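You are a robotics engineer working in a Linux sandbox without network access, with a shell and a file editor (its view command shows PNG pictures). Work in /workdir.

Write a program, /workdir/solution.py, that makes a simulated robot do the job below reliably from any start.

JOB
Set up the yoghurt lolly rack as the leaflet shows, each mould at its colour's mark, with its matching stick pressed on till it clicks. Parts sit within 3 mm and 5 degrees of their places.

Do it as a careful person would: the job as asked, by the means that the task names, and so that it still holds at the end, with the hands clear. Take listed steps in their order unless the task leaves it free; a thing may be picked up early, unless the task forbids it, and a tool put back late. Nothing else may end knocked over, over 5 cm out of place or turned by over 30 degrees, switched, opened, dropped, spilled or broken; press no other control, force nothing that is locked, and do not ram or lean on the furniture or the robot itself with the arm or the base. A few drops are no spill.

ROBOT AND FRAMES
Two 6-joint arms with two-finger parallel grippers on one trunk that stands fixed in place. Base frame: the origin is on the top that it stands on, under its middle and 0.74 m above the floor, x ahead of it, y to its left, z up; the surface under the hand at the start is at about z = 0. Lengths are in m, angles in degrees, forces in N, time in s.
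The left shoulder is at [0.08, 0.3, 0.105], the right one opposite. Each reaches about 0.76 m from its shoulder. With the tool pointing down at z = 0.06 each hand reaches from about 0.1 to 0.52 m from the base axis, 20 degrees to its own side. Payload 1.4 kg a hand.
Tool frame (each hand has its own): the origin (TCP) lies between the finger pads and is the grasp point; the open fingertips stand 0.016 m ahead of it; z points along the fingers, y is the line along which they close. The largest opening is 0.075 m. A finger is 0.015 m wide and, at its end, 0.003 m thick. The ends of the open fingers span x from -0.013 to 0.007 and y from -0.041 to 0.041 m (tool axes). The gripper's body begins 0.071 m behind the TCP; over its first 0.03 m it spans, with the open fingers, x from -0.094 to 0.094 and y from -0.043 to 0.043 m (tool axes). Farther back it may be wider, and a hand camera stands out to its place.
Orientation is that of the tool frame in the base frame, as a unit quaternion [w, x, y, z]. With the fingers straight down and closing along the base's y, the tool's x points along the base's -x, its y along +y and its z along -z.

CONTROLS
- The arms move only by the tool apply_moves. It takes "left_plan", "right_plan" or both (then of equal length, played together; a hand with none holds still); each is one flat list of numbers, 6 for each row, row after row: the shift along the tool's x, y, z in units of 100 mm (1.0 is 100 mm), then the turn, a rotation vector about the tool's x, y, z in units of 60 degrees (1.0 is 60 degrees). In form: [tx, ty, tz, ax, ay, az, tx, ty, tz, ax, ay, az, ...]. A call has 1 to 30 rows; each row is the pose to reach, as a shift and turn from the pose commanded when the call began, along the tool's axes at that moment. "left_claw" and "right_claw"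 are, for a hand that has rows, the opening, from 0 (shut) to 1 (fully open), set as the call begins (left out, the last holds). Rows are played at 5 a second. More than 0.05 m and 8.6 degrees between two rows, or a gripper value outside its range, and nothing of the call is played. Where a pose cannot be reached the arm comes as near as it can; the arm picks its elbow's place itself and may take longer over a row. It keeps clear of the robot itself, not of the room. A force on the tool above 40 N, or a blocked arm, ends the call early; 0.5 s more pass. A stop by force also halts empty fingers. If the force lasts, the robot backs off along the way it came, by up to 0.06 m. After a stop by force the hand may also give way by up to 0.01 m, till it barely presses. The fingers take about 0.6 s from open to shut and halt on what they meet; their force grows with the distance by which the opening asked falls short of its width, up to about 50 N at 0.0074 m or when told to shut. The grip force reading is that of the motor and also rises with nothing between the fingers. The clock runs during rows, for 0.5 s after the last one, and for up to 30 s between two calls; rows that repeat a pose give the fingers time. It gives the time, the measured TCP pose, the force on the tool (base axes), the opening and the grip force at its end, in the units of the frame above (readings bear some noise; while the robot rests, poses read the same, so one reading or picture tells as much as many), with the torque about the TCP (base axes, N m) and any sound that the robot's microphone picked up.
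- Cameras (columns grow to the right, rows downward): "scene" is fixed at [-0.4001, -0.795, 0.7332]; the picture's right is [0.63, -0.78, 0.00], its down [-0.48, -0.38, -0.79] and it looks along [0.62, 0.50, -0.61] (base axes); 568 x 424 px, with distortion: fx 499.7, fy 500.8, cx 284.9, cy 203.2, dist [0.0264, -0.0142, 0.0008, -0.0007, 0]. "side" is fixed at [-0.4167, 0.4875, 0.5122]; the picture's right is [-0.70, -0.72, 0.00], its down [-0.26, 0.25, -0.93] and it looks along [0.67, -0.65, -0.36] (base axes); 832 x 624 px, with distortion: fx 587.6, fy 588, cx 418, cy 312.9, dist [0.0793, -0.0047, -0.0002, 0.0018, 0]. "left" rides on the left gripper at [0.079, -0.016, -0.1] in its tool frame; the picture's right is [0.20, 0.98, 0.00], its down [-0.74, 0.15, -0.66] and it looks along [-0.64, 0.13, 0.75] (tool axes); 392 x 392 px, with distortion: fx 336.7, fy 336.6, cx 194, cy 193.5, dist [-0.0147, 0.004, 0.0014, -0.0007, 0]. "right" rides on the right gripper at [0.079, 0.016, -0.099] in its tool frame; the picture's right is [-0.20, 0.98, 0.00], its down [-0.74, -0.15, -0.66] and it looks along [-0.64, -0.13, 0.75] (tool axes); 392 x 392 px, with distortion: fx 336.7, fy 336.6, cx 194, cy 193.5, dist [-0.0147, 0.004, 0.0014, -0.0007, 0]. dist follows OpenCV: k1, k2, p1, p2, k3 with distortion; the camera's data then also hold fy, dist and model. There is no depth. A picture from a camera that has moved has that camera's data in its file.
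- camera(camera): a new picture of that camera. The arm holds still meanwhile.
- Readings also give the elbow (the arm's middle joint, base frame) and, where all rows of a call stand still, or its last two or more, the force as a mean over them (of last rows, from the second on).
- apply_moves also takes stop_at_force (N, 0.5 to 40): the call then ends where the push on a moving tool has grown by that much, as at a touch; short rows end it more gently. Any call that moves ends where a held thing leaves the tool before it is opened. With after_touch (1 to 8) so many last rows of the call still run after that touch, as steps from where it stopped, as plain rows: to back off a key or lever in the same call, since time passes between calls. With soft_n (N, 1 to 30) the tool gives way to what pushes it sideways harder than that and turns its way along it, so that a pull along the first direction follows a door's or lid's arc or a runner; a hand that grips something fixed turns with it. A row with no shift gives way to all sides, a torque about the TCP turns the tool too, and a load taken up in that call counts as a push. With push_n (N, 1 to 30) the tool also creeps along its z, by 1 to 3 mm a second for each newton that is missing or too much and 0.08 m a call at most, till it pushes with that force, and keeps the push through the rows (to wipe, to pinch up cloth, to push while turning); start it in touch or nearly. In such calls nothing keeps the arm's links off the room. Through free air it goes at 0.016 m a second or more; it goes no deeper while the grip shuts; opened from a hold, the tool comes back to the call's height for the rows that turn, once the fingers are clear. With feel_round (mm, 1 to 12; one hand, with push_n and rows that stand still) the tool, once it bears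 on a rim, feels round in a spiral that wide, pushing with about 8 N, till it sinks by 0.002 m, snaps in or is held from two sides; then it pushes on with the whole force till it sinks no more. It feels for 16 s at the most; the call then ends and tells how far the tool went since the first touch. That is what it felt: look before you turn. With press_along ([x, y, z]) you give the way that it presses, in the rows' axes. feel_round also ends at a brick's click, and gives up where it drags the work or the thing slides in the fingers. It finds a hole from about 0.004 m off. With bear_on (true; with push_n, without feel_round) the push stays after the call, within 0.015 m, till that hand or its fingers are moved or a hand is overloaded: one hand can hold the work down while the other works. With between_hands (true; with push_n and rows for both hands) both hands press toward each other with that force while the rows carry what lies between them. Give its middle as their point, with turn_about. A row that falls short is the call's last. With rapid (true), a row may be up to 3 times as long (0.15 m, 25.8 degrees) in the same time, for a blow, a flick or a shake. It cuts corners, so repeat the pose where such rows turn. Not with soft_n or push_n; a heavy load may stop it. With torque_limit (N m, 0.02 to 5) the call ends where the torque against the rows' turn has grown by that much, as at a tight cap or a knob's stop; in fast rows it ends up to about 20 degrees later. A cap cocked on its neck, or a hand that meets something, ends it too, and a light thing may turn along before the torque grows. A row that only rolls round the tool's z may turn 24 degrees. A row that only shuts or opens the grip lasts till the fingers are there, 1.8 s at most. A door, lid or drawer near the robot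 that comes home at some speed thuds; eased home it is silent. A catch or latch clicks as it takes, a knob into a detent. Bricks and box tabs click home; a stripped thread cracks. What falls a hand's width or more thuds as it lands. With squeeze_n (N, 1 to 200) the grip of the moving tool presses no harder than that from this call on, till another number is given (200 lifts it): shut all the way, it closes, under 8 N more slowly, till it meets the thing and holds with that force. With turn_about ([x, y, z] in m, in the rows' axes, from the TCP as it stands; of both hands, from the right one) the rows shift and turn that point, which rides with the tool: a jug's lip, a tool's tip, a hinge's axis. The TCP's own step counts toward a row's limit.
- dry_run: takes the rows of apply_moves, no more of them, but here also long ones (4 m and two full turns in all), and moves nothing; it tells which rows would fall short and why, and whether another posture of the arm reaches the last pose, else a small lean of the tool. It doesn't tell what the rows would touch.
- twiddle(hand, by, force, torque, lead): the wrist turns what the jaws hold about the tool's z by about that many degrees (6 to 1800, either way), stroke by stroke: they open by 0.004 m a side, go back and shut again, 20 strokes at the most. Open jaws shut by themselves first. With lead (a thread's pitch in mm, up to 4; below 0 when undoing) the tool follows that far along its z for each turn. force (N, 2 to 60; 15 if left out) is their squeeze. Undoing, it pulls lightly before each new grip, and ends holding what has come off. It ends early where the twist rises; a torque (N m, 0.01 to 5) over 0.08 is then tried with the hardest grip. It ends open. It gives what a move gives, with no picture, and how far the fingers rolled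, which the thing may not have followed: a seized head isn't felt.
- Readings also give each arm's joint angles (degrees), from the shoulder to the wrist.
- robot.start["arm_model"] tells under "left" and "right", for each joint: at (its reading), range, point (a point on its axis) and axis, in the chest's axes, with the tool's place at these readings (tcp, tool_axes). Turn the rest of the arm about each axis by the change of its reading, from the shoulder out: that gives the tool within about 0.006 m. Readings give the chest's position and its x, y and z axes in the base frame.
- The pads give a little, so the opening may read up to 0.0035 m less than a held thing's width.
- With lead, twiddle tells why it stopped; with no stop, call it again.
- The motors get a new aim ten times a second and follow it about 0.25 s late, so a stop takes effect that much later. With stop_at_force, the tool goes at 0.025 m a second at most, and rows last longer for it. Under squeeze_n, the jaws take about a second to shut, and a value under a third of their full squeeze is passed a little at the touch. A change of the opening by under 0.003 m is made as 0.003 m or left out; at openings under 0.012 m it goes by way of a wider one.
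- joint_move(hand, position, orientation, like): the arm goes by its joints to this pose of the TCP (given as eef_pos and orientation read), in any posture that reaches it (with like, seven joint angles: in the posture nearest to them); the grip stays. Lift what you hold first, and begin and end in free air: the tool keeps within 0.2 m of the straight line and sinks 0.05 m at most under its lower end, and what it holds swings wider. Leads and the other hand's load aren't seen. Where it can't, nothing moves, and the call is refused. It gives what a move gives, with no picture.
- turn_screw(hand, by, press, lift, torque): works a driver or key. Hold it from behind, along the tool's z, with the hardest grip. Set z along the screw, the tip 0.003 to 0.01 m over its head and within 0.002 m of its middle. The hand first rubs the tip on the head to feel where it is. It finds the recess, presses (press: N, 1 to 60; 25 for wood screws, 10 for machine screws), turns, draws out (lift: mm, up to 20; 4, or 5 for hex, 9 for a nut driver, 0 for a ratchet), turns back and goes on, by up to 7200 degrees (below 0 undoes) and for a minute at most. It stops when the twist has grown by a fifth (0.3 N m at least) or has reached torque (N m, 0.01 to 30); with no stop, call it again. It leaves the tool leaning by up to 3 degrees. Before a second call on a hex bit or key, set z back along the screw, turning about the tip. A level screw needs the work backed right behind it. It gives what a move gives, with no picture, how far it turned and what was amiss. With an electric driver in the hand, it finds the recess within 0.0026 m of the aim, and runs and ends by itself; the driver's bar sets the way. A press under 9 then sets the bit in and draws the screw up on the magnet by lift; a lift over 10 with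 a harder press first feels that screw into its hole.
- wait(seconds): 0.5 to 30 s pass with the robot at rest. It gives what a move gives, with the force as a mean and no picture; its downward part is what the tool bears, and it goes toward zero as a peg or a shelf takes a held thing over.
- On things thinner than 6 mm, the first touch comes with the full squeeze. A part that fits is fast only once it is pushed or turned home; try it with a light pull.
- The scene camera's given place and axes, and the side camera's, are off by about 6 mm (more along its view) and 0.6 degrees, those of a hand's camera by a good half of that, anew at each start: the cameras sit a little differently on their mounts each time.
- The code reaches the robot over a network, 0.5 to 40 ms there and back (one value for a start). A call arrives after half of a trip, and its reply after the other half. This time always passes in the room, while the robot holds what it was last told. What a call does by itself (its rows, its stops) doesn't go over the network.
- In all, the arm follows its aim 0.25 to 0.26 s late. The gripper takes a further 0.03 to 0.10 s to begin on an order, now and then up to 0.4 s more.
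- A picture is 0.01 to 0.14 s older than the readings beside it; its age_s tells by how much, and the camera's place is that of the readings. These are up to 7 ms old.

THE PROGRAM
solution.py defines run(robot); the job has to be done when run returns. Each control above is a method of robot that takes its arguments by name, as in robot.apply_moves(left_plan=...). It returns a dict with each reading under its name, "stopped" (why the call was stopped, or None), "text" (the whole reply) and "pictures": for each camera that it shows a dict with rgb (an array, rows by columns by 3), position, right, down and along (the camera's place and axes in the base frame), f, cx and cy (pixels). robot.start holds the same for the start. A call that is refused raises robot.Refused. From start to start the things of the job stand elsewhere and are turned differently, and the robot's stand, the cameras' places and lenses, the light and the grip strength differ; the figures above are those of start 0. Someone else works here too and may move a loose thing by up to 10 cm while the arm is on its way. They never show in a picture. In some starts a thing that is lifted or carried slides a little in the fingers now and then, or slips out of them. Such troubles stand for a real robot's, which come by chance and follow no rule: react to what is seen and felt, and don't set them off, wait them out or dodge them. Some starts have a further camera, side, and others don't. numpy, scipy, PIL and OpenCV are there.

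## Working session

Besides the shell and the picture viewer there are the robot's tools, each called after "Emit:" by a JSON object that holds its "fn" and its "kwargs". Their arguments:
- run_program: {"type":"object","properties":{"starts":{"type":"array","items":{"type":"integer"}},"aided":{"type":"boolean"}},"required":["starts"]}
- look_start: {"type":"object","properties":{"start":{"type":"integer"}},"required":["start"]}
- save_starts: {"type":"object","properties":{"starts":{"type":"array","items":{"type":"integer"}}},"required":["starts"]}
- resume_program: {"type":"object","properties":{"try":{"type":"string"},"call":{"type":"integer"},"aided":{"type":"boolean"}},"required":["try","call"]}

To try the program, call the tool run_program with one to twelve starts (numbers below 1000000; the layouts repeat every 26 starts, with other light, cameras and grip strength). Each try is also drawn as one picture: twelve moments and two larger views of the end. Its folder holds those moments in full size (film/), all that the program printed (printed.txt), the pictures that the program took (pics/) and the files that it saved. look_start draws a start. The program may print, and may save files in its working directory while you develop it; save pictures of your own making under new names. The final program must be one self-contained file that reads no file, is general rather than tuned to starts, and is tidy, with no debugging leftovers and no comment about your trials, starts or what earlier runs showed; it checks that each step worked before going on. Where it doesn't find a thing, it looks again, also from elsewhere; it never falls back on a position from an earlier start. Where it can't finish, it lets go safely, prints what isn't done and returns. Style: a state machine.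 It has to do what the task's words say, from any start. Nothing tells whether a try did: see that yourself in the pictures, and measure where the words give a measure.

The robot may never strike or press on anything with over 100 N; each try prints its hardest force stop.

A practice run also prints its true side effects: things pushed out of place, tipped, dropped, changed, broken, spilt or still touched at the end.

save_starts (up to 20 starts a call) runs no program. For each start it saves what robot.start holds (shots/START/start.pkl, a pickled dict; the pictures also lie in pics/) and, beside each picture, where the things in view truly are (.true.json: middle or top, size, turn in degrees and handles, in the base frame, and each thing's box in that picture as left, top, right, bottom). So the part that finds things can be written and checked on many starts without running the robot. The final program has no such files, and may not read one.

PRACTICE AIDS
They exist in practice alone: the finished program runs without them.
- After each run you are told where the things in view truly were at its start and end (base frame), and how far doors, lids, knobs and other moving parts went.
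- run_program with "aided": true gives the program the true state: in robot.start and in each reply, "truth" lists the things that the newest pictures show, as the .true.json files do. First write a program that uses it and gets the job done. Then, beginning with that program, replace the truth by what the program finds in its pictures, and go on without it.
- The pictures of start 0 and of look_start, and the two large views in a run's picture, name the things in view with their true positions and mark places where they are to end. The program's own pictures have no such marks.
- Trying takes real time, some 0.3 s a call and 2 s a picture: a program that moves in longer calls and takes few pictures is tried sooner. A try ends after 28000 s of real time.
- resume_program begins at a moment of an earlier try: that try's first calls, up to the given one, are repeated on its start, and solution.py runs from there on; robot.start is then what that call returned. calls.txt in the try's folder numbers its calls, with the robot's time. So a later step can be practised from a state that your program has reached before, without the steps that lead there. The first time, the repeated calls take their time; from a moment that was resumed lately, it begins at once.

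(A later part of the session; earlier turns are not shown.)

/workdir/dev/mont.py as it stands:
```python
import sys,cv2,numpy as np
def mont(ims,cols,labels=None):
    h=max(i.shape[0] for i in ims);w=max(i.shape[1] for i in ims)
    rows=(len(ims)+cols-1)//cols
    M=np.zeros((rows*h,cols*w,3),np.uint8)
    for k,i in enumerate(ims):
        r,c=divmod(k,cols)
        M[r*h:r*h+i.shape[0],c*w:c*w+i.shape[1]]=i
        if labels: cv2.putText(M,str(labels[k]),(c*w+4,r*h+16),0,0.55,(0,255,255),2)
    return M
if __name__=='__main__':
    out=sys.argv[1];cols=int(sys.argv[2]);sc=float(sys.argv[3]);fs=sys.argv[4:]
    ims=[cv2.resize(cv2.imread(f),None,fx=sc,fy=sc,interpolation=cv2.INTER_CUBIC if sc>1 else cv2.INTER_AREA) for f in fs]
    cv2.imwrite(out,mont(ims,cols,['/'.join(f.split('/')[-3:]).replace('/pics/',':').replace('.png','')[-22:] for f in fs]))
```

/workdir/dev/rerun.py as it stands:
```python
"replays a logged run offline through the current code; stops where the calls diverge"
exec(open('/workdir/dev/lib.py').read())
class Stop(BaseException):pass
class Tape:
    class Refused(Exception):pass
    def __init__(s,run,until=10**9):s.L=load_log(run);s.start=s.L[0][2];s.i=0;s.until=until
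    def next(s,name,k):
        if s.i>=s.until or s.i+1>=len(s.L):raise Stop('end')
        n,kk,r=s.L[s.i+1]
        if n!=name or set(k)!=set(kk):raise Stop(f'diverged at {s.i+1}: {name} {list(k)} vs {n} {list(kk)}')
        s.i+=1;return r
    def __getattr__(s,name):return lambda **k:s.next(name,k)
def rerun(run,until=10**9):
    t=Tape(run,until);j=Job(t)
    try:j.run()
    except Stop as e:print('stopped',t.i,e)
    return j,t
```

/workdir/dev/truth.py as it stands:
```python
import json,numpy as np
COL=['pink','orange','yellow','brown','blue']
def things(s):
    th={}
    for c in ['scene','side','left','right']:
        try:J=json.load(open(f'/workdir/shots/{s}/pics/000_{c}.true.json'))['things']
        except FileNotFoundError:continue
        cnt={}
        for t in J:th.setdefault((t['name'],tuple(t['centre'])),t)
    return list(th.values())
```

```bash
cd /workdir && cat src/70_job.py
```

```text
# --------------------------------------------------------------------------
# The job.
# --------------------------------------------------------------------------

SQUEEZE = {"plate": 30, "mould": 20, "stick": 200}  # N
GENTLE_SQUEEZE, TOUCH, HARDEST_PUSH = 10, 10, 30  # N
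YIELDING = 0.35 * MM  # by how much a stick is let go sideways at each step, for each newton
MOST_STRAIN = 10 * DEG  # by which a joint is told to press on
EMPTY = 1.5 * MM  # jaws that shut further than this hold nothing
LAST_STRETCH = {"plate": 24 * MM, "mould": 16 * MM, "stick": 30 * MM}  # above the seat
SEATED = 3.5 * MM  # a part that stays higher than this stands on an edge
ON_RIM = 9 * MM  # a stick that is lower than this may touch the rim of its mould
LOOSENING = 5.5 * MM  # so far a stick may be lifted, for its mould then stays in the pocket
CATCHING = 26 * MM  # a stick that is deeper in its mould than this would lift the mould with it
FREE_HEIGHT = {"plate": 0.075, "mould": 0.066, "stick": 0.153}  # above this, a part is out of the rack
LANDMARKS = {"plate": [(-0.17, 0.008), (0, 0.008), (0.17, 0.008)], "mould": [(0, MOULD_HEIGHT)],
             "base": [(-0.15, 0.014), (0, 0.014), (0.15, 0.014)], "stick": [(0, 0.02)]}  # x, z
# How far a part may seem to be off its place: sideways and upward at its landmarks, and by its turn.
LEEWAY = {"plate": (3.5 * MM, SEATED, 2 * DEG), "mould": (10 * MM, SEATED, 7 * DEG), "stick": (12 * MM, 7 * MM, 8 * DEG)}
TRIES_IN_A_ROW, MOST_TRIES, MOST_SETBACKS, MOST_TROUBLES = 3, 18, 6, 60

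# Where to feel for a seat, in turn. A mould is tilted about the slot that it has passed.
SLOT = shift(z=40 * MM)
AROUND = [(0, 0), (0, 1), (0, -1), (1, 0), (-1, 0)]
NUDGES = {
    "plate": [shift(2 * MM * x, 2 * MM * y) for x, y in AROUND] + [turn(Z, 0.6 * DEG), turn(Z, -0.6 * DEG)],
    "mould": [SLOT @ turn(X, 2.2 * DEG * y) @ turn(Y, 3 * DEG * x) @ inverse(SLOT) for x, y in AROUND],
    "stick": [shift(1.5 * MM * x, 1.5 * MM * y) for x, y in AROUND],
}


class Job:
    """A state machine: each state does one step, checks it, and returns the next state."""

    def __init__(self, robot):
        self.robot, self.world = robot, World(robot.start)
        self.driver = Driver(robot, self.world)
        self.steps = ([self.world.plate], self.world.moulds, self.world.sticks)  # the leaflet's order
        self.parts = [thing for step in self.steps for thing in step]
        self.tries = dict.fromkeys(self.parts, 0)
        self.failures = {thing: [] for thing in self.parts}  # the arms and grasps that did not do
        self.thing = self.arm = self.grasp = None  # the part in work, and how it is taken
        self.origin = None  # where it was taken from
        self.stroke = None  # by how much it is to slide, if it is only shoved
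        self.planned_grip = None  # how it sat in the hand when its way was planned
        self.support = self.seat = None  # on what it goes next (None: the room), and where on that
        self.nudges, self.setbacks = [], 0

    def run(self):
        state, troubles = self.survey, 0
        while state:
            try:
                state = state()
            except (Trouble, self.robot.Refused) as trouble:
                print(f"{state.__name__}: {trouble}")
                troubles += 1
                if troubles > MOST_TROUBLES:
                    self.tries, self.setbacks = dict.fromkeys(self.parts, MOST_TRIES), MOST_SETBACKS
                state = self.recover if troubles < MOST_TROUBLES + 6 else self.report

    # Where the parts are.

    def in_place(self, thing):
        if thing.missing:
            return False
        goal, marks = self.world.nearest_goal(thing), [(x, 0, z) for x, z in LANDMARKS[thing.kind]]
        offsets = apply(thing.pose, marks) - apply(goal, marks)
        off = np.hypot(*offsets.T[:2]).max(), np.abs(offsets[:, Z]).max(), difference(goal, thing.pose)[1]
        return np.all(np.less(off, LEEWAY[thing.kind]))

    def caught(self):
        """Whether the part in work is a stick that stands deep in its mould."""
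        thing, mould = self.thing, self.world.support_of(self.thing)
        if thing.kind != "stick" or not mould.fitted:
            return False
        offset = to_twist(inverse(self.world.nearest_goal(thing)) @ thing.pose)
        return thing.clicked or np.all(np.abs(offset) < spread(18, (12, 12, CATCHING / MM)))

    def urgency(self, thing):
        """The part in work goes on for a while; then lying parts, which need more room in the rack."""
        return self.tries[thing] // TRIES_IN_A_ROW, thing is not self.thing, thing.missing or thing.pose[Z, Z] > 0.9

    def plan(self):
        thing = self.thing
        planner = Planner(self.world, thing, self.failures[thing])
        if thing.kind == "stick" and not self.world.support_of(thing).fitted:
            cost, *move = planner.plan_stopover()
        elif thing.kind == "plate" and self.setbacks > 2:
            cost, *move = planner.plan([self.origin])
        else:
            cost, *move = planner.plan(self.world.goals(thing), self.setbacks)
        awkward = not np.isfinite(cost) or difference(move[1]["skew"], shift())[1] > 15 * DEG
        shoving = awkward and thing.colour and not thing.holder and self.tries[thing] > TRIES_IN_A_ROW
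        self.stroke = None
        if shoving and not planner.obstructed(self.world.goals(thing)[0]):
            price, *shove = plan_shove(self.world, thing, self.failures[thing])
            if np.isfinite(price):
                cost, move, self.stroke = price, shove, shove[-1]
        print("plan", round(cost, 1), move[0].side, (move[1]["pose"][:3, 3] / MM).round(), move[1]["pose"][:3, 2].round(1), round(move[1]["width"] / MM), "skew", round(difference(shift(), move[1]["skew"])[1] / DEG), move[2] is None or (move[2] if move[2].ndim == 1 else move[2][:3, 3]).round(2))  # DEV
        if not np.isfinite(cost):
            self.tries[thing] += TRIES_IN_A_ROW - 1
            raise Trouble(f"no way to move the {thing.name}")
        return move

    def aim_at(self, target):
        final = any(difference(goal, target)[0] < 3 * MM for goal in self.world.goals(self.thing))
        self.support = self.world.support_of(self.thing) if final else None
        self.seat = inverse(self.support.pose) @ target if final else target
        self.nudges = list(NUDGES[self.thing.kind])

    def target(self, view):
        """Where the part goes next, as this view shows it."""
        return self.support.seen_in(view) @ self.seat if self.support else self.seat

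    def tool_for(self, pose, above=0.0):
        return shift(z=above) @ pose @ inverse(self.thing.grip)

    def tool_over(self, pose):
        """The tool's pose with the part just free above this one."""
        lifted = shift(z=lift_of(self.thing, pose)) @ pose
        return tipped(self.arm, self.tool_for(lifted), self.thing, lifted) if self.support else self.tool_for(lifted)

    # Looking.

    def look(self):
        """Takes a picture with the working hand, and follows up whatever has moved."""
        thing, arm = self.thing, self.arm
        if arm.held and arm.gap < EMPTY:
            raise Trouble(f"the {thing.name} has slipped out of the hand")
        view = self.driver.look(arm)
        finder = Finder(self.world, [view])
        if arm.held and thing.colour and not thing.shown_in(view):
            finder.in_hand(thing)
            print("in hand search", thing.name, thing.shown_in(view))  # DEV
        if arm.held and thing.lost:
            raise Trouble(f"the {thing.name} does not show in the hand")
        if arm.held and self.planned_grip is not None and exceeds(self.planned_grip, thing.grip, 15 * MM, 12 * DEG):
            raise Trouble(f"the {thing.name} has turned in the hand")
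        if not self.world.other(arm).offering:
            for colour in COLOURS:
                finder.small(colour)
        elif not thing.shown_in(view):  # it may sit in the other hand a little otherwise than it seemed
            fit = self.world.fit_at(view, thing, thing.pose, PUSHED)
            if fit.good() and fit.count >= 50:
                self.world.put(thing, thing.pose, PUSHED, fit)
        return view

    def height(self):
        """Takes a picture, and tells how far the held part's higher end is above its seat."""
        offset = inverse(self.target(self.look())) @ self.thing.pose
        print(self.thing.name, "down", (to_twist(offset) / spread(1, 1)).round(1))  # DEV
        return max(apply(offset, (x, 0, 0))[Z] for x, _ in LANDMARKS[self.thing.kind])

    def examine(self, things, arms, most=1):
        """Looks at these things till all of them have been in view; returns the views."""
        points = np.array([apply(thing.pose, (x, 0, z)) for thing in things for x, z in LANDMARKS[thing.kind]])
        needs, views = np.ones(len(points)), []
        while len(views) < most and needs.max() > 0.5:
            view, shown = self.driver.look_at(arms, points, needs, but=things)
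            needs *= 1 - shown
            views.append(view)
        return views

    def search(self, things, least, most):
        """Looks round until all these things are found: first where they were, or where their colour shows."""
        world, views = self.world, []
        spots = grid(shift(), (-0.15, 0.85), (-0.95, 0.95), 0.05)
        points = np.c_[spots, np.full(len(spots), 0.03)][world.within_reach(spots, 0.75)]
        needs, hints, used = np.ones(len(points)), [thing.pose[:3, 3] for thing in things if thing.place], []
        for count in range(most):
            for hint in hints:
                if all(np.linalg.norm(hint - other) > 0.06 for other in used):
                    needs += (25 if count else 100) * np.exp(-np.sum((points - hint)[:, :2] ** 2, 1) / 0.07 ** 2)
                    used.append(hint)
            arms = [world.arms[count % 2]] if count < least else [arm for arm in world.arms if not arm.held]
            view, shown = self.driver.look_at(arms, points, needs * world.promise(points))
            needs *= 1 - 0.85 * shown
            views.append(view)
            if count >= max(least / 2 - 1, 1):
                finder = Finder(world, views)
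                finder.everything(thorough=len(things) == 1 or count > 2 * least)
                hints = [patch.view.on_level(patch.centre, 0.03) for thing in things
                         if thing.missing and thing.colour and world.leaflet.place
                         for patch in finder.patches(thing.colour)[:2]]
            if count + 1 >= least and not any(thing.missing for thing in things):
                return True
        return False

    def find(self, thing):
        if thing.missing and not self.search([thing], 0, 14):
            self.tries[self.thing] += TRIES_IN_A_ROW - 1
            raise Trouble(f"the {thing.name} is not to be found")

    def check_base(self):
        base = self.world.base
        self.find(base)
        views = self.examine([base], [arm for arm in self.world.arms if not arm.held] + [self.arm] * bool(self.arm), 3)
        Finder(self.world, views).recount()
        if not any(map(base.shown_in, views)):
            base.misses = SURELY_GONE
            self.find(base)

    # States.

    def survey(self):
        world = self.world
        for arm in world.arms:
            self.driver.look(arm)
        for arm in world.arms:
            self.driver.follow(arm, [arm.q, HOME])
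        self.search(world.things, 10, 30)
        return self.choose

    def choose(self):
        """Picks the next part."""
        world = self.world
        if not all(thing.place for thing in (world.plate, world.base, world.leaflet)):
            return self.finish
        for step in self.steps:
            waiting = [thing for thing in step if not thing.fitted and self.tries[thing] < MOST_TRIES
                       and (thing is world.plate or world.support_of(thing).fitted)]
            if waiting:
                self.thing, self.setbacks = min(waiting, key=self.urgency), 0
                self.tries[self.thing] += 1
                return self.locate
        return self.inspect

    def locate(self):
        """Makes sure that the part's place is known, and picks an arm and a grasp."""
        thing = self.thing
        if thing is self.world.plate:
            self.check_base()
        self.find(thing)
        if (thing.kind != "stick" or thing.clicked) and self.in_place(thing):
            thing.fitted = True
            return self.choose
        arm, grasp, _ = self.plan()
        if self.arm not in (None, arm):
            self.driver.park(self.arm)
        self.arm, self.grasp = arm, grasp
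        return self.reach

    def reach(self):
        """Brings the open hand before the part, and makes sure that the part is still there."""
        thing, arm, driver = self.thing, self.arm, self.driver
        pose, before = thing.pose, self.grasp["pose"] @ self.grasp["skew"] @ shift(z=-APPROACH)

        def check():
            self.look()
            if thing.lost or exceeds(pose, thing.pose, 15 * MM, 12 * DEG):
                raise Trouble(f"the {thing.name} is not where it was")

        driver.grip(arm, self.grasp["width"] + OPEN_BY)
        driver.go(arm, driver.space(arm, alone=True).hover(pose @ before, 0.07))
        check()
        driver.go(arm, arm.angles(thing.pose @ before, 3)[0])
        check()
        return self.take if self.stroke is None else self.shove

    def close_in(self):
        """Goes the last stretch to the grasp; returns the part's pose."""
        thing, arm, driver = self.thing, self.arm, self.driver
        pose = thing.seen_in(driver.latest[arm])
        tool = pose @ self.grasp["pose"] @ self.grasp["skew"]
        driver.settle(arm, tool @ shift(z=-APPROACH / 2), 1.2 * MM)
        driver.slide(arm, tool, stop_at_force=TOUCH)
        if difference(arm.pose(), tool)[0] > 6 * MM:
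            raise Trouble(f"the hand met something on its way to the {thing.name}")
        return pose

    def shove(self):
        """Slides a part to a better place, where it is then looked for."""
        thing, arm, driver = self.thing, self.arm, self.driver
        tool = self.close_in() @ self.grasp["pose"]
        driver.grip(arm, 0, GENTLE_SQUEEZE)
        if not self.grasp["width"] and meets(thing, self.grasp["pose"][None], -UP, OFF_EDGES)[0]:
            driver.bear_down(arm, NEAR + OFF_EDGES)
            print("bearing", ((arm.pose() - tool)[:3, 3] / MM).round(), arm.force)  # DEV
            tool = arm.pose()
        if arm.gap > EMPTY or not self.grasp["width"]:
            driver.slide(arm, shift(*self.stroke) @ tool, stop_at_force=1.5 * TOUCH)
        print("shoved", round(arm.gap / MM, 1), ((arm.pose() - tool)[:3, 3] / MM).round(), arm.force)  # DEV
        self.world.put(thing, shift(*(arm.pose() - tool)[:2, 3]) @ thing.pose, PUSHED)
        thing.misses = SURELY_GONE
        self.failures[thing].append((arm, self.grasp["pose"]))
        driver.withdraw(arm, self.grasp["width"] + OPEN_BY)
        driver.rise(arm)
        return self.choose

    def take(self):
        """Grips the part, and lifts it or has the other hand let go of it."""
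        thing, arm, driver, grasp = self.thing, self.arm, self.driver, self.grasp
        giver, askew = self.world.other(arm), difference(grasp["skew"], shift())[1] > 5 * DEG
        if giver.offering and not thing.shown_in(driver.latest[arm]):
            raise Trouble(f"the {thing.name} does not show in the other hand")
        pose = self.close_in()
        driver.grip(arm, 0, GENTLE_SQUEEZE if askew else SQUEEZE[thing.kind])
        print(thing.name, "taken", (to_twist(inverse(arm.pose()) @ pose @ grasp["pose"] @ grasp["skew"]) / spread(1, 1)).round(1), "gap", round(arm.gap / MM, 1), thing.shown_in(driver.latest[arm]))  # DEV
        least, most = (0, grasp["width"] + 12 * MM) if askew else grasp["width"] + np.array([-5, 4]) * MM
        if not max(least, EMPTY) < arm.gap < most:
            thing.misses = SURELY_GONE
            raise Trouble(f"the jaws missed the {thing.name}")
        caught, driver.clicked = self.caught(), False
        miss = to_twist(inverse(arm.pose()) @ pose @ grasp["pose"]) * [0, 1, 0, 1, 0, 1]
        self.world.take(thing, arm, grasp, from_twist(miss) @ inverse(grasp["pose"]))
        if giver.offering:
            giver.offering = None
            driver.withdraw(giver, giver.gap + OPEN_BY)
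            driver.park(giver)
            return self.carry
        self.origin = pose
        if caught:
            return self.loosen
        if driver.slide(arm, shift(z=lift_of(thing, pose)) @ arm.pose())["stopped"]:
            raise Trouble(f"the {thing.name} did not come up")
        if askew:
            driver.grip(arm, 0, SQUEEZE[thing.kind])
        driver.rise(arm)
        return self.carry

    def carry(self):
        """Brings the part over the place where it is to go next, or holds it out for the other hand."""
        thing, arm, driver, world = self.thing, self.arm, self.driver, self.world
        grip = thing.grip  # DEV
        self.planned_grip = None
        view = self.look()
        print("first look", (to_twist(thing.grip @ inverse(grip)) / spread(1, 1)).round(1), thing.fit and (thing.fit.count, round(thing.fit.share, 2)))  # DEV
        self.find(world.support_of(thing))
        taker, grasp, target = self.plan()
        self.planned_grip = thing.grip
        if taker is not arm:
            driver.go(arm, arm.angles(self.tool_for(target), 3)[0])
            world.hold_out(thing, self.look())
            self.arm, self.grasp = taker, grasp
            return self.reach
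        self.aim_at(target)
        if self.support is world.base:  # the plate hides the base from straight above
            driver.go(arm, driver.space(arm, alone=True).aside(shift(z=0.03) @ self.tool_over(target)))
            if not world.base.shown_in(self.look()) or self.setbacks:
                self.check_base()
        driver.go(arm, driver.space(arm, alone=True).hover(self.tool_over(self.target(view)), 0.05))
        driver.go(arm, arm.angles(self.tool_over(self.target(self.look())), 3)[0])
        return self.align

    def align(self):
        """Lines the part up, and lowers it to just above its seat."""
        thing, support = self.thing, self.support
        target = self.target(self.look())
        if support and support is not self.world.base and support.misses >= 2:
            support.misses = SURELY_GONE
            raise Trouble(f"the {support.name} is not at its place")
        if support and support.kind == "mould" and not self.in_place(support):
            support.fitted = False
            raise Trouble(f"the {support.name} does not sit right")
        self.driver.settle(self.arm, self.tool_over(target))
        if lift_of(thing, target) > LAST_STRETCH[thing.kind]:
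            self.driver.slide(self.arm, self.tool_for(target, LAST_STRETCH[thing.kind]), stop_at_force=TOUCH)
        return self.lower

    def lower(self):
        """Sets the part down; if it stands on an edge, tries a little to the side."""
        thing, arm, driver = self.thing, self.arm, self.driver
        target = self.target(self.look()) @ self.nudges.pop(0)
        above = min(LAST_STRETCH[thing.kind], lift_of(thing, target))
        if exceeds(thing.pose, shift(z=above) @ target, 15 * MM, 12 * DEG):
            raise Trouble(f"the {thing.name} did not go in")
        driver.settle(arm, self.tool_for(target, above), 0.5 * MM)
        if self.support and thing.kind == "stick":
            return self.press
        # Each of these short steps makes up for the joints' friction in the one before.
        for height in (0.85 * above, 0.7 * above, 0.55 * above, -1 * MM)[0 if self.support else -1:]:
            if driver.slide(arm, self.tool_for(target, height), 4 * MM, stop_at_force=TOUCH)["stopped"]:
                break
        return self.ease if self.support and self.height() > SEATED else self.release

    def ease(self):
        """Lifts a part off the edge that it stands on, for another try."""
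        if not self.nudges and self.thing.kind == "plate":
            raise Trouble("the plate does not go onto its posts")
        if not self.nudges:
            return self.release
        self.driver.slide(self.arm, shift(z=7 * MM) @ self.arm.pose())
        return self.lower

    def loosen(self):
        """Raises and straightens a stick that stands in its mould, a little elsewhere at each try."""
        thing, arm = self.thing, self.arm
        self.planned_grip = None
        self.aim_at(self.world.nearest_goal(thing))
        target = self.target(self.look()) @ self.nudges[(self.tries[thing] - 1) // 2 % len(self.nudges)]
        above = (thing.pose - target)[Z, 3]
        self.driver.slide(arm, shift(z=np.clip(ON_RIM - above, 0, LOOSENING)) @ arm.pose())
        self.driver.settle(arm, self.tool_for(target, (thing.pose - target)[Z, 3]), 0.5 * MM)
        self.seat = self.seat @ inverse(self.target(self.driver.latest[arm])) @ target
        return self.press

    def press(self):
        """Pushes the stick down step by step till it clicks, and lets the mould guide it."""
        thing, arm, driver = self.thing, self.arm, self.driver
        tool, arm.strain = self.tool_for(self.target(driver.latest[arm])), np.zeros(6)
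        hardest, aside = TOUCH if thing.clicked else HARDEST_PUSH, np.zeros(2)
        for _ in range(30):
            above = (arm.pose() - tool)[Z, 3]
            print("press", (to_twist(inverse(tool) @ arm.pose()) / spread(1, 1)).round(1), "above", round(above / MM, 1), arm.force, (arm.strain / DEG).round(1), (aside / MM).round(1), driver.clicked)  # DEV
            if driver.clicked or arm.force[Z] > hardest or np.abs(arm.strain).max() > MOST_STRAIN or above < -6 * MM:
                break
            if above < ON_RIM and arm.force[Z] > 3:
                aside = np.clip(aside + YIELDING * arm.force[:2], -3.5 * MM, 3.5 * MM)
            reply = driver.slide(arm, shift(*aside, above - np.clip(above / 3, 2.5 * MM, 8 * MM)) @ tool)
            if reply["stopped"]:
                arm.strain = np.zeros(6)
            if reply["stopped"] or "out of reach" in reply["text"]:
                break
        driver.relax(arm)
        self.seat = self.seat @ shift(z=0 if driver.clicked else max(above, 0))
        return self.release

    def release(self):
        """Lets go, draws back, and looks where the part has come to rest."""
        thing, arm, driver = self.thing, self.arm, self.driver
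        pose = self.support.pose @ self.seat if self.support else self.seat
        pressed = thing.kind == "stick" and self.support
        driver.grip(arm, arm.gap + RELEASE_BY)
        thing.clicked |= bool(pressed and driver.clicked)
        self.world.let_go(thing, pose, PUSHED if pressed and not thing.clicked else JUST_PUT)
        thing.fitted = thing.clicked
        driver.slide(arm, arm.pose() @ shift(z=-APPROACH))
        self.look()
        driver.rise(arm)
        self.look()
        if not thing.fit and not thing.shown_in(self.examine([thing], [arm])[0]) and not thing.fitted:
            thing.misses = SURELY_GONE
        thing.clicked |= bool(pressed and driver.clicked)
        thing.fitted = (thing.kind != "stick" or thing.clicked) and self.in_place(thing)
        if self.support and not thing.fitted:
            self.failures[thing].append((arm, self.grasp["pose"]))
        print(thing.name, "rests", (to_twist(inverse(pose) @ thing.pose) / spread(1, 1)).round(1), thing.clicked, thing.fitted, thing.lost)  # DEV
        return self.choose

    def recover(self):
        """Gets the hand clear. A part that is still held is carried anew or, at last, set down."""
        thing, arm, driver, world = self.thing, self.arm, self.driver, self.world
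        if not arm:
            return self.choose
        self.setbacks += 1
        self.failures[thing].append((arm, self.grasp["pose"]))
        giver = world.other(arm)
        if giver.offering:
            world.take(thing, giver, *giver.offering)
            self.arm, self.grasp = giver, thing.grasp
            driver.withdraw(arm, arm.gap + OPEN_BY)
            driver.park(arm)
            arm = giver
        if arm.held:
            driver.grip(arm, 0, SQUEEZE[thing.kind])
            if arm.gap > EMPTY and self.setbacks < MOST_SETBACKS:
                if self.caught():
                    return self.loosen
                driver.slide(arm, shift(z=np.clip(FREE_HEIGHT[thing.kind] - thing.pose[Z, 3], 0, 0.07)) @ arm.pose())
                driver.rise(arm)
                return self.carry
            if arm.gap > EMPTY:
                driver.slide(arm, shift(z=-thing.pose[Z, 3]) @ arm.pose(), stop_at_force=TOUCH)
            world.let_go(thing, thing.pose)
            thing.misses = SURELY_GONE
        if driver.space(arm).lowest(arm.q[None])[0] < TALLEST_PART + 0.03:
            driver.withdraw(arm, max(arm.gap, self.grasp["width"] + OPEN_BY))
        driver.rise(arm)
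        return self.choose

    def inspect(self):
        """Looks the rack over; what is not as it should be is done again."""
        world = self.world
        outer = [thing for thing in world.moulds + world.sticks if thing.fitted and not world.buried(thing)]
        if outer:
            self.examine(outer, world.arms, 3)
        wrong = [thing for thing in outer if not self.in_place(thing)]
        print("inspect", [t.name for t in wrong], [(round(difference(world.nearest_goal(t), t.pose)[0] / MM, 1), t.misses) for t in outer])  # DEV
        for thing in wrong:
            thing.fitted = False
        return self.choose if wrong else self.finish

    def finish(self):
        for arm in self.world.arms:
            self.driver.park(arm)
        return self.report

    def report(self):
        undone = [thing.name for thing in self.parts if not thing.fitted]
        print("Not done: " + ", ".join(undone) if undone else "The rack is set up.")


def run(robot):
    Job(robot).run()
```

```bash
cd /workdir && cat src/60_motion.py && cat dev/sv.py && cat dev/svs.py && cat build.py b.sh
```

```text
# --------------------------------------------------------------------------
# Moving the arms and taking pictures.
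# --------------------------------------------------------------------------

ROW_SHIFT, ROW_TURN, MOST_ROWS = 0.04, 7 * DEG, 30
ARMS_APART = 0.08
LIGHT_PUSH = 4  # N


class Trouble(Exception):
    """A step did not go as planned."""


class NoWay(Trouble):
    """There is no clear path to a posture."""


class Driver:
    def __init__(self, robot, world):
        self.robot, self.world = robot, world
        self.outlooks = {arm: Outlooks(world, arm) for arm in world.arms}
        self.latest = {}  # each arm's newest view
        self.clicked = False  # a push fit has been heard to snap

    def play(self, arm, poses, **options):
        """Plays rows that lead through these poses, given as the motors would read them."""
        rows = [to_twist(inverse(arm.reading) @ pose) for pose in poses]
        plan = [float(number) for row in rows for number in np.r_[row[3:] * 10, row[:3] / (60 * DEG)]]
        reply = self.robot.apply_moves(**{arm.side + "_plan": plan}, **options)
        arm.read(reply)
        return self.listen(reply)

    def listen(self, reply):
        self.clicked |= any(sound in str(reply.get("heard")) for sound in ("snap", "click"))
        return reply

    def grip(self, arm, gap, squeeze=200):
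        return self.play(arm, [arm.reading] * 2, squeeze_n=squeeze,
                         **{arm.side + "_claw": float(min(gap / OPEN, 1))})

    def follow(self, arm, route, pace=1.0):
        """Moves through these postures, easing in and out of each."""
        poses = []
        for a, b in zip(route, route[1:]):
            fine = arm.ideal_pose(np.linspace(a, b, 25))
            lengths = np.r_[0, np.cumsum([max(np.divide(difference(*pair), (ROW_SHIFT, ROW_TURN))) + 1e-9
                                          for pair in zip(fine, fine[1:])])]
            steps = np.r_[0.5, np.ones(int(lengths[-1] / pace)), 0.5]
            shares = np.interp(np.cumsum(steps) / steps.sum(), lengths / lengths[-1], np.linspace(0, 1, 25))
            poses += list(arm.ideal_pose(a + shares[:, None] * (b - a)))
        poses.append(poses[-1])
        for first in range(0, len(poses), MOST_ROWS):
            if first:
                arm.reading = poses[first - 1]
            reply = self.play(arm, poses[first:first + MOST_ROWS])
            if reply["stopped"] or "leant on" in reply["text"]:
                raise Trouble(f"the {arm.side} arm was stopped: {reply['stopped'] or 'it met something'}")

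    def space(self, arm, **options):
        load = load_of(arm.held, arm.held.grip) if arm.held else None
        return Space(self.world, arm, arm.gap, load, **options)

    def go(self, arm, q):
        """Goes to a posture by a clear path, for which the other arm may have to make way."""
        other = self.world.other(arm)
        if travel(arm.q, q) < 2 * MM:
            return
        space = self.space(arm, alone=True)
        if space.clearance(q[None])[0] < 0: print("goal clearance", space.clearance(q[None]) / MM)  # DEV
        route = space.path(arm.q, q) if space.clearance(q[None])[0] > -5 * MM else None
        if route and not other.offering and not self.make_way(other, postures_along(route, 0.05)):
            space = self.space(arm)
            route = space.path(arm.q, q) if space.clearance(q[None])[0] > -10 * MM else None
        if not route:
            raise NoWay(f"no way for the {arm.side} arm")
        self.follow(arm, route, 0.7 if arm.held else 1.0)
        if exceeds(arm.pose(), arm.pose(q), 0.05, 20 * DEG):
            raise Trouble(f"the {arm.side} arm fell short")

    def make_way(self, arm, route):
        """Takes an arm out of the other's route; returns whether it is then well clear."""
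        other, space = self.world.other(arm), self.space(arm)
        postures = np.vstack([arm.q, PARKED[space.clearance(PARKED) > MARGIN]])
        apart = arm.distances(postures, other, route)
        for index in np.argsort(0.02 * travel(postures, arm.q) - np.minimum(apart, ARMS_APART))[:5]:
            if index == 0:
                break
            way = space.path(arm.q, postures[index])
            if way:
                self.follow(arm, way)
                return apart[index] > ARMS_APART / 2
        return apart[0] > ARMS_APART / 2

    def park(self, arm):
        """Draws an arm in and turns it a little away from the other, if there is a way."""
        postures = PARKED[self.space(arm).clearance(PARKED) > MARGIN]
        aim = np.r_[np.sign(arm.foot[1, 3]) * 25 * DEG, HOME[1:]]
        for index in np.argsort(travel(postures, aim))[:3]:
            with contextlib.suppress(NoWay):
                return self.go(arm, postures[index])

    def rise(self, arm):
        """Gains some room above the parts."""
        space = self.space(arm)
        lacking = TALLEST_PART + 0.09 - space.lowest(arm.q[None])[0]
        if lacking > 0.02:
            self.follow(arm, [arm.q, space.hover(arm.pose(), min(lacking, 0.09))], 0.7)

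    def withdraw(self, arm, gap):
        """Opens the hand, and draws it back from what was between the fingers."""
        self.grip(arm, gap)
        self.slide(arm, arm.pose() @ shift(z=-APPROACH))

    def slide(self, arm, pose, step=8 * MM, **options):
        """Moves the tool straight to a pose near by."""
        here = arm.pose()
        distance, angle = difference(here, pose)
        count = min(int(max(distance / step, angle / (3 * DEG))) + 1, MOST_ROWS - 1)
        q, _ = arm.angles(np.array([between(here, pose, share) for share in np.arange(count + 1) / count]), 3)
        q = np.vstack([q[1:], q[-1]]) + arm.q - q[0]
        reply = self.play(arm, arm.ideal_pose(q), **options)
        arm.strain = arm.strain + q[-1] - arm.q
        return reply

    def bear_down(self, arm, most):
        """Lowers the tool in short steps till it presses lightly."""
        start = arm.pose()
        for depth in np.arange(2 * MM, most, 2 * MM):
            self.slide(arm, shift(z=-depth) @ start)
            if arm.force[Z] > LIGHT_PUSH:
                break

    def relax(self, arm):
        """Takes back the strain, so that the hand rests on what it has pressed."""
        self.play(arm, arm.ideal_pose(arm.q - np.outer([0.25, 0.5, 0.75, 1, 1], arm.strain)))

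    def settle(self, arm, pose, tolerance=0.7 * MM):
        """Slides to a pose in free air, and corrects for the joints' friction."""
        for _ in range(4):
            distance, angle = difference(arm.pose(), pose)
            if distance < tolerance and angle < tolerance / 0.12:
                break
            if self.slide(arm, pose)["stopped"]:
                raise Trouble(f"the {arm.side} hand met something")

    def look(self, arm):
        """Takes a picture, and fits all known things that it should show."""
        world = self.world
        view = world.add_view(self.listen(self.robot.camera(camera=arm.side))["pictures"][arm.side], arm)
        arm.q, arm.reading = view.q, arm.ideal_pose(view.q)
        self.latest[arm] = view
        world.update(view)
        return view

    def shown(self, view, camera, points, blockers):
        """How well a camera in this pose shows each of the points; a hidden one counts for little."""
        quality = Outlooks.quality(view, camera[None], points)[0]
        return quality * np.where(Boxes(blockers).hide(camera[:3, 3], points), 0.2, 1)

    def look_at(self, arms, points, needs, but=()):
        """Takes the picture that shows the needed points best; returns it and how well it does."""
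        room, options = self.world.boxes(but), []
        wanted = np.argsort(-needs * (1 + np.random.default_rng(0).random(len(needs))))[:160]
        for arm in arms:
            q = self.outlooks[arm].free if self.world.leaflet.place else self.outlooks[arm].fenced
            cameras = arm.pose(q) @ arm.mount
            effort = 1 + 0.7 * travel(q, arm.q)
            gains = Outlooks.quality(self.latest[arm], cameras, points[wanted]) @ needs[wanted] / effort
            order, space = np.argsort(-gains)[:1500], self.space(arm, alone=True)
            order = order[(space.clearance(q[order]) > 15 * MM) & (space.lowest(q[order]) > TALLEST_PART + 0.02)]
            blockers = room + self.world.other(arm).boxes()
            options += [(self.shown(self.latest[arm], cameras[index], points, blockers) @ needs / effort[index],
                         arm, q[index]) for index in order[:30]]
        for _, arm, q in best_of(options, 8):
            try:
                self.go(arm, q)
            except NoWay:
                continue
            view = self.look(arm)
            return view, self.shown(view, view.pose, points, room + view.arm_boxes)
        raise Trouble("no posture to look from")
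"replays survey pictures, in their order (seed 0) or shuffled"
exec(open('/workdir/dev/lib.py').read())
def survey_views(run):
    L=pickle.load(open(f'/workdir/tmp/surveys/{run}.pkl','rb'));last={};V=[]
    for i,(n,k,r) in enumerate(L[1:],1):
        if n=='camera':
            side,p=picture_at(L,i);V.append((i,side,p,dict(last)))
        else:
            for s in('left','right'):
                if s+'_plan' in k:last[s]=last.get(s,[])[-1:]+[r]
    return L[0][2],V
def play(run,seed=0,most=14,at=(4,5,7,9,11),hook=None):
    start,V=survey_views(run);w=World(start);rest=V[2:]
    if seed:
        rg=np.random.default_rng(seed);by={s:[v for v in rest if v[1]==s] for s in('left','right')}
        for l in by.values():rg.shuffle(l)
        rest=[v for pair in itertools.zip_longest(*by.values()) for v in pair if v]
    views=[]
    for count,(i,side,p,last) in enumerate((V[:2]+rest)[:most],-2):
        for a in w.arms:
            for r in last.get(a.side,[start]):a.read(r)
        a=w.arms[side=='right'];v=w.add_view(p,a);v.call=i;w.update(v)
        if count>=0:views.append(v)
        if count in at:Finder(w,views).everything(False)
        if hook:hook(w,v,count)
    return w,views
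def judge(run,w,views):
    T=true_things(int(run.split('start')[1])%26);bad=good=0
    for v in views:
        for th in w.things:
            if th.place and th.model:
                f=w.fit_at(v,th,th.pose);bad+=bool(f.absent());good+=bool(f.good())
    chi=[round(float(np.sum(((a.errors-USUAL_ERRORS)/ERROR_SPREAD)**2))) for a in w.arms]
    return f'good {good} absent {bad} chi {chi} '+compare(w,T)
if __name__=='__main__' and sys.argv[1]=='all':
    part,seeds=int(sys.argv[2]),map(int,sys.argv[3:])
    for seed in seeds:
        for f in sorted(glob.glob('/workdir/tmp/surveys/*.pkl'))[::-1][part::2]:
            run=f.split('/')[-1][:-4];t0=time.process_time();w,views=play(run,seed);t1=time.process_time()
            print(run,seed,'%.0fs'%(t1-t0),judge(run,w,views),flush=True)
import sys,re,glob
L=[l for f in glob.glob(f'/workdir/tmp/sv_{sys.argv[1]}?.txt') for l in open(f)]
miss=big=0
for l in sorted(L):
    m=re.search(r'good (\d+) absent (\d+) chi \[(\d+), (\d+)\]',l)
    if not m:print(l[:200],end='');continue
    g,a,c1,c2=map(int,m.groups());miss+=l.count('MISSING');big+=len(re.findall('(plate|base|leaflet|block):MISSING',l))
    if a>2 or re.search(r'(plate|base|leaflet|block):\[',l) or l.count(':[')>1:print(re.sub(r'\w+ (stick|mould):MISSING ?','',l.strip())[:210])
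print(len(L),'runs; missing',miss,'big',big,'cpu',sum(int(re.search(r' (\d+)s ',l).group(1)) for l in L if 'good' in l),'good',sum(int(re.search(r'good (\d+)',l).group(1)) for l in L if 'good' in l))
import glob,sys
parts=sorted(glob.glob('/workdir/src/*.py'))+sys.argv[1:]
open('/workdir/solution.py','w').write(''.join(open(p).read() for p in parts))
cd /workdir && python build.py dev/snap.py dev/hooks.py && python dev/lint.py
```

```bash
cd /workdir && cat dev/r120.py && cat dev/lib.py && python dev/r120.py 027_start120 30 2>&1 | head -70
```

```text
exec(open('/workdir/dev/rerun.py').read())
_p=print
t=Tape(sys.argv[1],int(sys.argv[2]));j=Job(t);w=j.world;ids={}
_rec=World.record;ims=[];labs=[]
def rec(w,fit,place):
    _rec(w,fit,place)
    th=next((x for x in w.things if x.place is place),None) if place else None
    if th:
        _p(t.i,'view',ids[fit.view],fit.view.arm.side[0],th.name,'n%d s%.2f show%.2f !%.1f'%(fit.count,fit.share,fit.showing,fit.surprise),place.pose[:3,3],'aim %.1f'%(w.aim_error(fit.view)/DEG),'chi',[round(float(np.sum(((a.errors-USUAL_ERRORS)/ERROR_SPREAD)**2))) for a in w.arms])
        im=bgr(fit.view,.8);dots(im,fit.pixels,.8,r=0);ims.append(im);labs.append(ids[fit.view])
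World.record=rec
_add=World.add_view
def add(w,p,a):
    v=_add(w,p,a);ids[v]=t.i;return v
World.add_view=add
try:j.run()
except Stop as e:_p(t.i,e)
_p([(ids[v],round(v.weight or 0,2)) for v in w.views])
cv2.imwrite('/workdir/tmp/a.png',mont(ims[:20],5,labs[:20]))
import os;os.environ["OPENBLAS_NUM_THREADS"]="1"
import glob,sys,pickle,json,time
sys.path.insert(0,'/workdir/dev')
for _f in sorted(glob.glob('/workdir/src/*.py')):exec(compile(open(_f).read(),_f,'exec'))
from mont import mont
from truth import things as true_things
np.set_printoptions(precision=3,suppress=True,linewidth=170)
U=np.array([1/DEG]*3+[1000]*3)
def start_of(s):return pickle.load(open(f'/workdir/shots/{s}/start.pkl','rb'))
def bgr(view,k=2,gain=1.3):return cv2.resize(np.clip(view.image[...,::-1]*gain,0,255).astype(np.uint8),None,fx=k,fy=k,interpolation=cv2.INTER_CUBIC)
def dots(im,uv,k=2,col=(0,255,0),r=1):
    for u in np.clip(uv,-999,2999):cv2.circle(im,tuple(np.round((u+.5)*k-.5).astype(int).tolist()),r,col,-1)
def fproj(c,P):
    Xc=apply(inverse(camera_pose(c)),P);z=np.maximum(Xc[:,2],1e-3);x=Xc[:,0]/z;y=Xc[:,1]/z
    k1,k2,p1,p2,k3=c['dist'];r=np.minimum(x*x+y*y,1.5);g=1+k1*r+k2*r*r
    return np.c_[c['f']*x*g+c['cx'],c['fy']*y*g+c['cy']],z
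def boxedges(im,c,boxes,k,col):
    for pose,h,r in boxes:
        V=np.array(list(itertools.product((-1,1),repeat=3)))*(np.minimum(h,1)+r)
        for i in range(8):
            for b in(1,2,4):
                if not i&b:
                    uv,z=fproj(c,apply(pose,np.linspace(V[i],V[i|b],10)))
                    if (z>.05).all():cv2.polylines(im,[np.round(np.clip(uv,-3000,3000)*k).astype(np.int32)],False,col,1,cv2.LINE_AA)
def true_pose(t):
    n=t['name'];yaw=t['yaw']*DEG;x,y,z=t['centre']
    if n=='leaflet':return flat(x,y,yaw)@shift(y=-.0965)
    if n=='slotted plate':return flat(x,y,yaw,z-.004)
    if n=='lolly mould' and t['tilt']<20:return flat(x,y,yaw,z-.0425)
    if n=='lolly stick' and t['tilt']<20:return flat(x,y,yaw,z+.0075)
    if n in('lolly mould','lolly stick'):return None
    return flat(x,y,yaw)
def replay(run):
    "yields (reply with readings, side, picture)"
    last=None
    for tag,r in pickle.load(open(f'/workdir/runs/{run}/log.pkl','rb')):
        if tag[0]!='pic':last=r
        elif tag[1] in('left','right') and last:yield last,tag[1],r['pictures'][tag[1]]
NAMES={'plate':'slotted plate','base':'rack base','block':'stick block','leaflet':'leaflet','mould':'lolly mould','stick':'lolly stick'}
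def centre_of(th):
    c={'mould':(0,0,.0425),'stick':(0,0,-.008),'plate':(0,0,.004),'base':(0,0,.033),'block':(0,0,.028),'leaflet':(0,.0965,.133)}[th.kind];return apply(th.pose,c)
def compare(w,T):
    "errors of the located things against truth, after removing the common shift"
    out=[];pairs=[]
    for th in w.things:
        if th.kind=='rest':continue
        if not th.place:out.append(f'{th.name}:MISSING');continue
        c=centre_of(th);t=min([t for t in T if t['name']==NAMES[th.kind]],key=lambda t:np.linalg.norm(c-t['centre']));pairs.append((th,c,t))
    if not pairs:return ' '.join(out)
    A=np.array([np.r_[c[:2],1] for _,c,_ in pairs]);B=np.array([t['centre'][:2] for _,_,t in pairs]);k=np.linalg.norm(A[:,:2]-B,axis=1)<.04
    M=cv2.estimateAffinePartial2D(A[k,:2],B[k],method=cv2.LMEDS)[0] if k.sum()>2 else np.eye(3)[:2]
    for (th,c,t),a,b in zip(pairs,A,B):
        e=np.r_[M@a-b,c[2]-t['centre'][2]]*1000;yaw=(heading(th.pose)/DEG+np.degrees(np.arctan2(M[1,0],M[0,0]))-t['yaw']+90)%180-90;tilt=np.degrees(np.arccos(th.pose[2,2]))-t['tilt']
        if np.linalg.norm(e)>4 or abs(yaw)>5 or abs(tilt)>6:out.append(f"{th.name}:{e.round(0)} yaw{yaw:.0f} tilt{tilt:.0f}/{t['tilt']}")
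    return f'shift {np.median(A[:,:2]-B,0).round(3)} scale {np.hypot(*M[0,:2]):.3f} '+' '.join(out)
def load_log(run):
    L=pickle.load(open(f'/workdir/runs/{run}/log.pkl','rb'))
    for n,k,r in L[1:]:
        for p in r['pictures'].values():p['rgb']=cv2.imdecode(p['rgb'],1)
    return L
def views_of(run,w=None):
    L=load_log(run);w=w or World(L[0][2]);V=[]
    for n,k,r in L[1:]:
        if n=='camera':
            a=w.arms[k['camera']=='right'];V.append(w.add_view(r['pictures'][a.side],a))
        else:
            for a in w.arms:
                if a.side+'_plan' in k:a.read(r)
    return w,V
def overlay(w,v,k=1.0):
    im=bgr(v,k)
    for th in w.things:
        if (th.place or th.holder) and th.model:
            Z=inverse(v.pose)@th.pose
            if apply(Z,th.model.corners)[:,2].max()>.05:
                P=apply(Z,th.model.trace(v,Z)[0]);P=P[P[:,2]>.03];dots(im,v.project(P),k,(0,255,0) if any(p is th.place for p,_,_ in v.sightings) else(0,0,255),0)
    return im
def load_snaps(run):return {s['call']:s for s in pickle.load(open(f'/workdir/runs/{run}/snap.pkl','rb'))}
def raw_log(run):return pickle.load(open(f'/workdir/runs/{run}/log.pkl','rb'))
def picture_at(L,i):
    (side,p),=L[i][2]['pictures'].items();return side,{**p,'rgb':cv2.imdecode(p['rgb'],1) if p['rgb'].ndim<3 else p['rgb']}
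def world_at(L,s):
    "a world like the snapshot's, and the snapshot's view"
    w=World(L[0][2]);side,p=picture_at(L,s['call']);arm=w.arms[side=='right']
    for a,e,q in zip(w.arms,s['errors'],s['q']):a.set_errors(e);a.q=q
    for t in w.things:
        d=s['things'].get(t.name)
        if d and d['held']:w.take(t,arm,GRASPS[t.kind][0],d['grip'])
        elif d:w.put(t,d['pose'],spread(.3,.5));t.misses=3*d['lost'];t.fitted=d['fitted']
    w.covariance[:110,:110]*=1e-4;arm.gap=s['gap'];v=View(p,arm,w.other(arm).boxes());v.pose=s['camera'];v.cover_gripper();w.mask_wood(v);return w,v
def show(run,calls,cols=4,k=1.0,out='a'):
    L=raw_log(run);S=load_snaps(run);ims=[]
    calls=[c for c in calls if c in S]
    for c in calls:
        s=S[c];w,v=world_at(L,s);im=bgr(v,k,1.15);y=32
        for f in s['fits']:
            dots(im,f['pixels'].astype(float),k,(0,255,0) if f['good'] else(0,0,255),1 if k>1.2 else 0)
            if s['things'][f['name']]['held'] or not f['good']:cv2.putText(im,'%s n%d s%.2f !%.1f'%(f['name'],f['count'],f['share'],f['surprise']),(2,y),0,.4,(255,0,255),1);y+=13
        ims.append(im)
    cv2.imwrite(f'/workdir/tmp/{out}.png',mont(ims,cols,calls))
def rebuild(run,call):
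    "world at the last snapshot before this call, with the arms as at this call"
    L=raw_log(run);S=load_snaps(run);c=max(k for k in S if k<=call);w,v=world_at(L,S[c])
    for i in range(1,call+1):
        n,k,r=L[i]
        for a in w.arms:
            if n=='apply_moves' and a.side+'_plan' in k:a.read(r)
    return w
def limiting(sp,q):
    fr=sp.arm.frames(q);out=[]
    for j,(link,b) in enumerate(sp.bodies):
        d=sp.boxes.distances(apply(fr[link],b[:,:3]))-b[:,3]
        if link<=1:d[-len(FOOT):]=1
        i,k=np.unravel_index(d.argmin(),d.shape);out.append((round(d.min()*1000),'body',j,'ball',int(k),'box',int(i),inverse(sp.boxes.backs[i])[:3,3].round(2)))
    return min(out,key=lambda o:o[0])
14 view 10 l plate n195 s0.96 show0.48 !3.6 [0.318 0.276 0.002] aim 5.7 chi [4, 5]
14 view 6 l plate n43 s0.95 show0.11 !1.3 [0.328 0.305 0.014] aim 3.3 chi [7, 5]
14 view 14 l plate n128 s0.99 show0.31 !1.6 [0.332 0.31  0.014] aim 2.8 chi [9, 5]
14 view 6 l leaflet n67 s1.00 show0.22 !4.9 [ 0.401  0.21  -0.001] aim 2.5 chi [10, 5]
14 view 10 l leaflet n113 s1.00 show0.38 !2.9 [ 0.4    0.209 -0.   ] aim 2.4 chi [10, 5]
14 view 12 r leaflet n38 s0.95 show0.13 !2.5 [0.399 0.211 0.   ] aim 5.7 chi [11, 5]
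14 view 6 l block n151 s0.89 show0.73 !3.7 [ 0.204  0.01  -0.003] aim 1.5 chi [12, 10]
14 view 14 l pink mould n94 s0.94 show0.89 !0.9 [ 0.118  0.626 -0.001] aim 1.5 chi [12, 10]
14 view 14 l orange mould n113 s0.96 show1.00 !2.5 [ 0.415  0.563 -0.001] aim 1.5 chi [13, 10]
14 view 10 l orange mould n99 s0.96 show1.00 !1.0 [ 0.414  0.562 -0.   ] aim 1.4 chi [13, 11]
14 view 12 r yellow stick n28 s0.86 show0.31 !2.7 [ 0.262 -0.173  0.002] aim 1.8 chi [13, 11]
14 view 14 l brown mould n110 s0.87 show1.00 !1.2 [ 0.256  0.577 -0.   ] aim 1.3 chi [14, 12]
14 view 6 l brown stick n78 s0.92 show1.00 !0.9 [ 0.174 -0.17   0.017] aim 1.3 chi [14, 12]
14 view 14 l blue mould n105 s0.89 show1.00 !1.3 [ 0.317  0.672 -0.002] aim 1.3 chi [14, 12]
16 view 16 r leaflet n18 s0.89 show0.06 !4.4 [0.405 0.231 0.   ] aim 2.0 chi [15, 13]
16 view 16 r blue stick n67 s0.99 show0.86 !4.8 [ 0.358 -0.035 -0.007] aim 1.4 chi [16, 25]
18 view 18 l plate n48 s0.98 show0.12 !0.6 [0.329 0.346 0.014] aim 1.0 chi [21, 33]
18 view 18 l block n170 s0.84 show0.86 !1.0 [ 0.228  0.028 -0.   ] aim 1.0 chi [21, 34]
18 view 18 l leaflet n52 s1.00 show0.17 !0.6 [0.411 0.257 0.   ] aim 1.0 chi [21, 34]
18 view 18 l brown stick n73 s0.82 show1.00 !0.6 [ 0.205 -0.158  0.017] aim 1.0 chi [21, 34]
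20 view 20 r plate n367 s0.88 show0.90 !2.2 [ 0.268  0.291 -0.   ] aim 1.4 chi [21, 34]
20 view 16 r plate n26 s0.92 show0.06 !3.1 [ 0.27   0.296 -0.004] aim 1.2 chi [21, 34]
22 view 22 l leaflet n18 s1.00 show0.06 !0.7 [0.413 0.262 0.   ] aim 0.8 chi [23, 35]
22 view 22 l orange mould n38 s1.00 show0.46 !1.1 [ 0.391  0.602 -0.   ] aim 0.8 chi [23, 35]
22 view 22 l brown mould n89 s0.93 show1.00 !1.9 [ 0.239  0.596 -0.   ] aim 0.7 chi [24, 35]
22 view 22 l blue mould n76 s0.99 show0.90 !1.2 [ 0.293  0.694 -0.   ] aim 0.7 chi [25, 35]
22 view 22 l plate n336 s0.96 show0.82 !3.6 [0.329 0.347 0.017] aim 0.7 chi [25, 34]
22 view 6 l plate n43 s0.93 show0.11 !1.3 [0.329 0.348 0.016] aim 0.7 chi [25, 34]
22 view 10 l plate n193 s0.95 show0.47 !1.3 [0.329 0.35  0.013] aim 0.7 chi [24, 35]
22 view 14 l plate n128 s0.99 show0.31 !0.6 [0.329 0.35  0.013] aim 0.7 chi [24, 35]
22 view 18 l plate n48 s0.98 show0.12 !0.7 [0.329 0.35  0.013] aim 0.7 chi [24, 35]
24 view 24 r leaflet n25 s0.84 show0.08 !2.4 [0.412 0.263 0.   ] aim 1.1 chi [24, 35]
24 view 24 r yellow stick n95 s0.97 show0.87 !5.0 [ 0.282 -0.156  0.017] aim 0.9 chi [24, 31]
24 view 24 r blue stick n57 s0.93 show0.67 !2.9 [ 0.369 -0.029  0.014] aim 0.8 chi [27, 59]
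26 view 26 r yellow stick n92 s0.99 show0.81 !4.2 [ 0.297 -0.158  0.013] aim 0.9 chi [27, 57]
28 view 28 r yellow stick n97 s0.99 show1.00 !4.2 [ 0.292 -0.156  0.013] aim 0.8 chi [26, 57]
28 view 28 r blue stick n46 s0.98 show0.60 !4.4 [ 0.366 -0.024  0.013] aim 0.8 chi [27, 59]
29 view 29 l plate n336 s0.95 show0.82 !0.6 [0.328 0.358 0.013] aim 0.6 chi [29, 71]
29 view 29 l leaflet n17 s1.00 show0.06 !0.2 [0.414 0.273 0.   ] aim 0.6 chi [29, 71]
29 view 29 l orange mould n38 s1.00 show0.46 !0.7 [0.384 0.612 0.   ] aim 0.6 chi [29, 71]
29 view 29 l brown mould n89 s0.93 show1.00 !1.5 [ 0.232  0.602 -0.   ] aim 0.6 chi [29, 71]
29 view 29 l blue mould n76 s0.99 show0.90 !1.1 [ 0.283  0.701 -0.   ] aim 0.6 chi [29, 71]
30 end
[(1, np.float64(0.97)), (2, np.float64(0.88)), (6, np.float64(0.97)), (8, np.float64(0.96)), (10, np.float64(0.71)), (12, np.float64(0.53)), (14, np.float64(0.89)), (16, np.float64(0.64)), (18, np.float64(0.95)), (20, np.float64(0.95)), (22, np.float64(0.77)), (24, np.float64(0.86)), (26, np.float64(0.92)), (28, np.float64(0.57)), (29, 1.0)]
```

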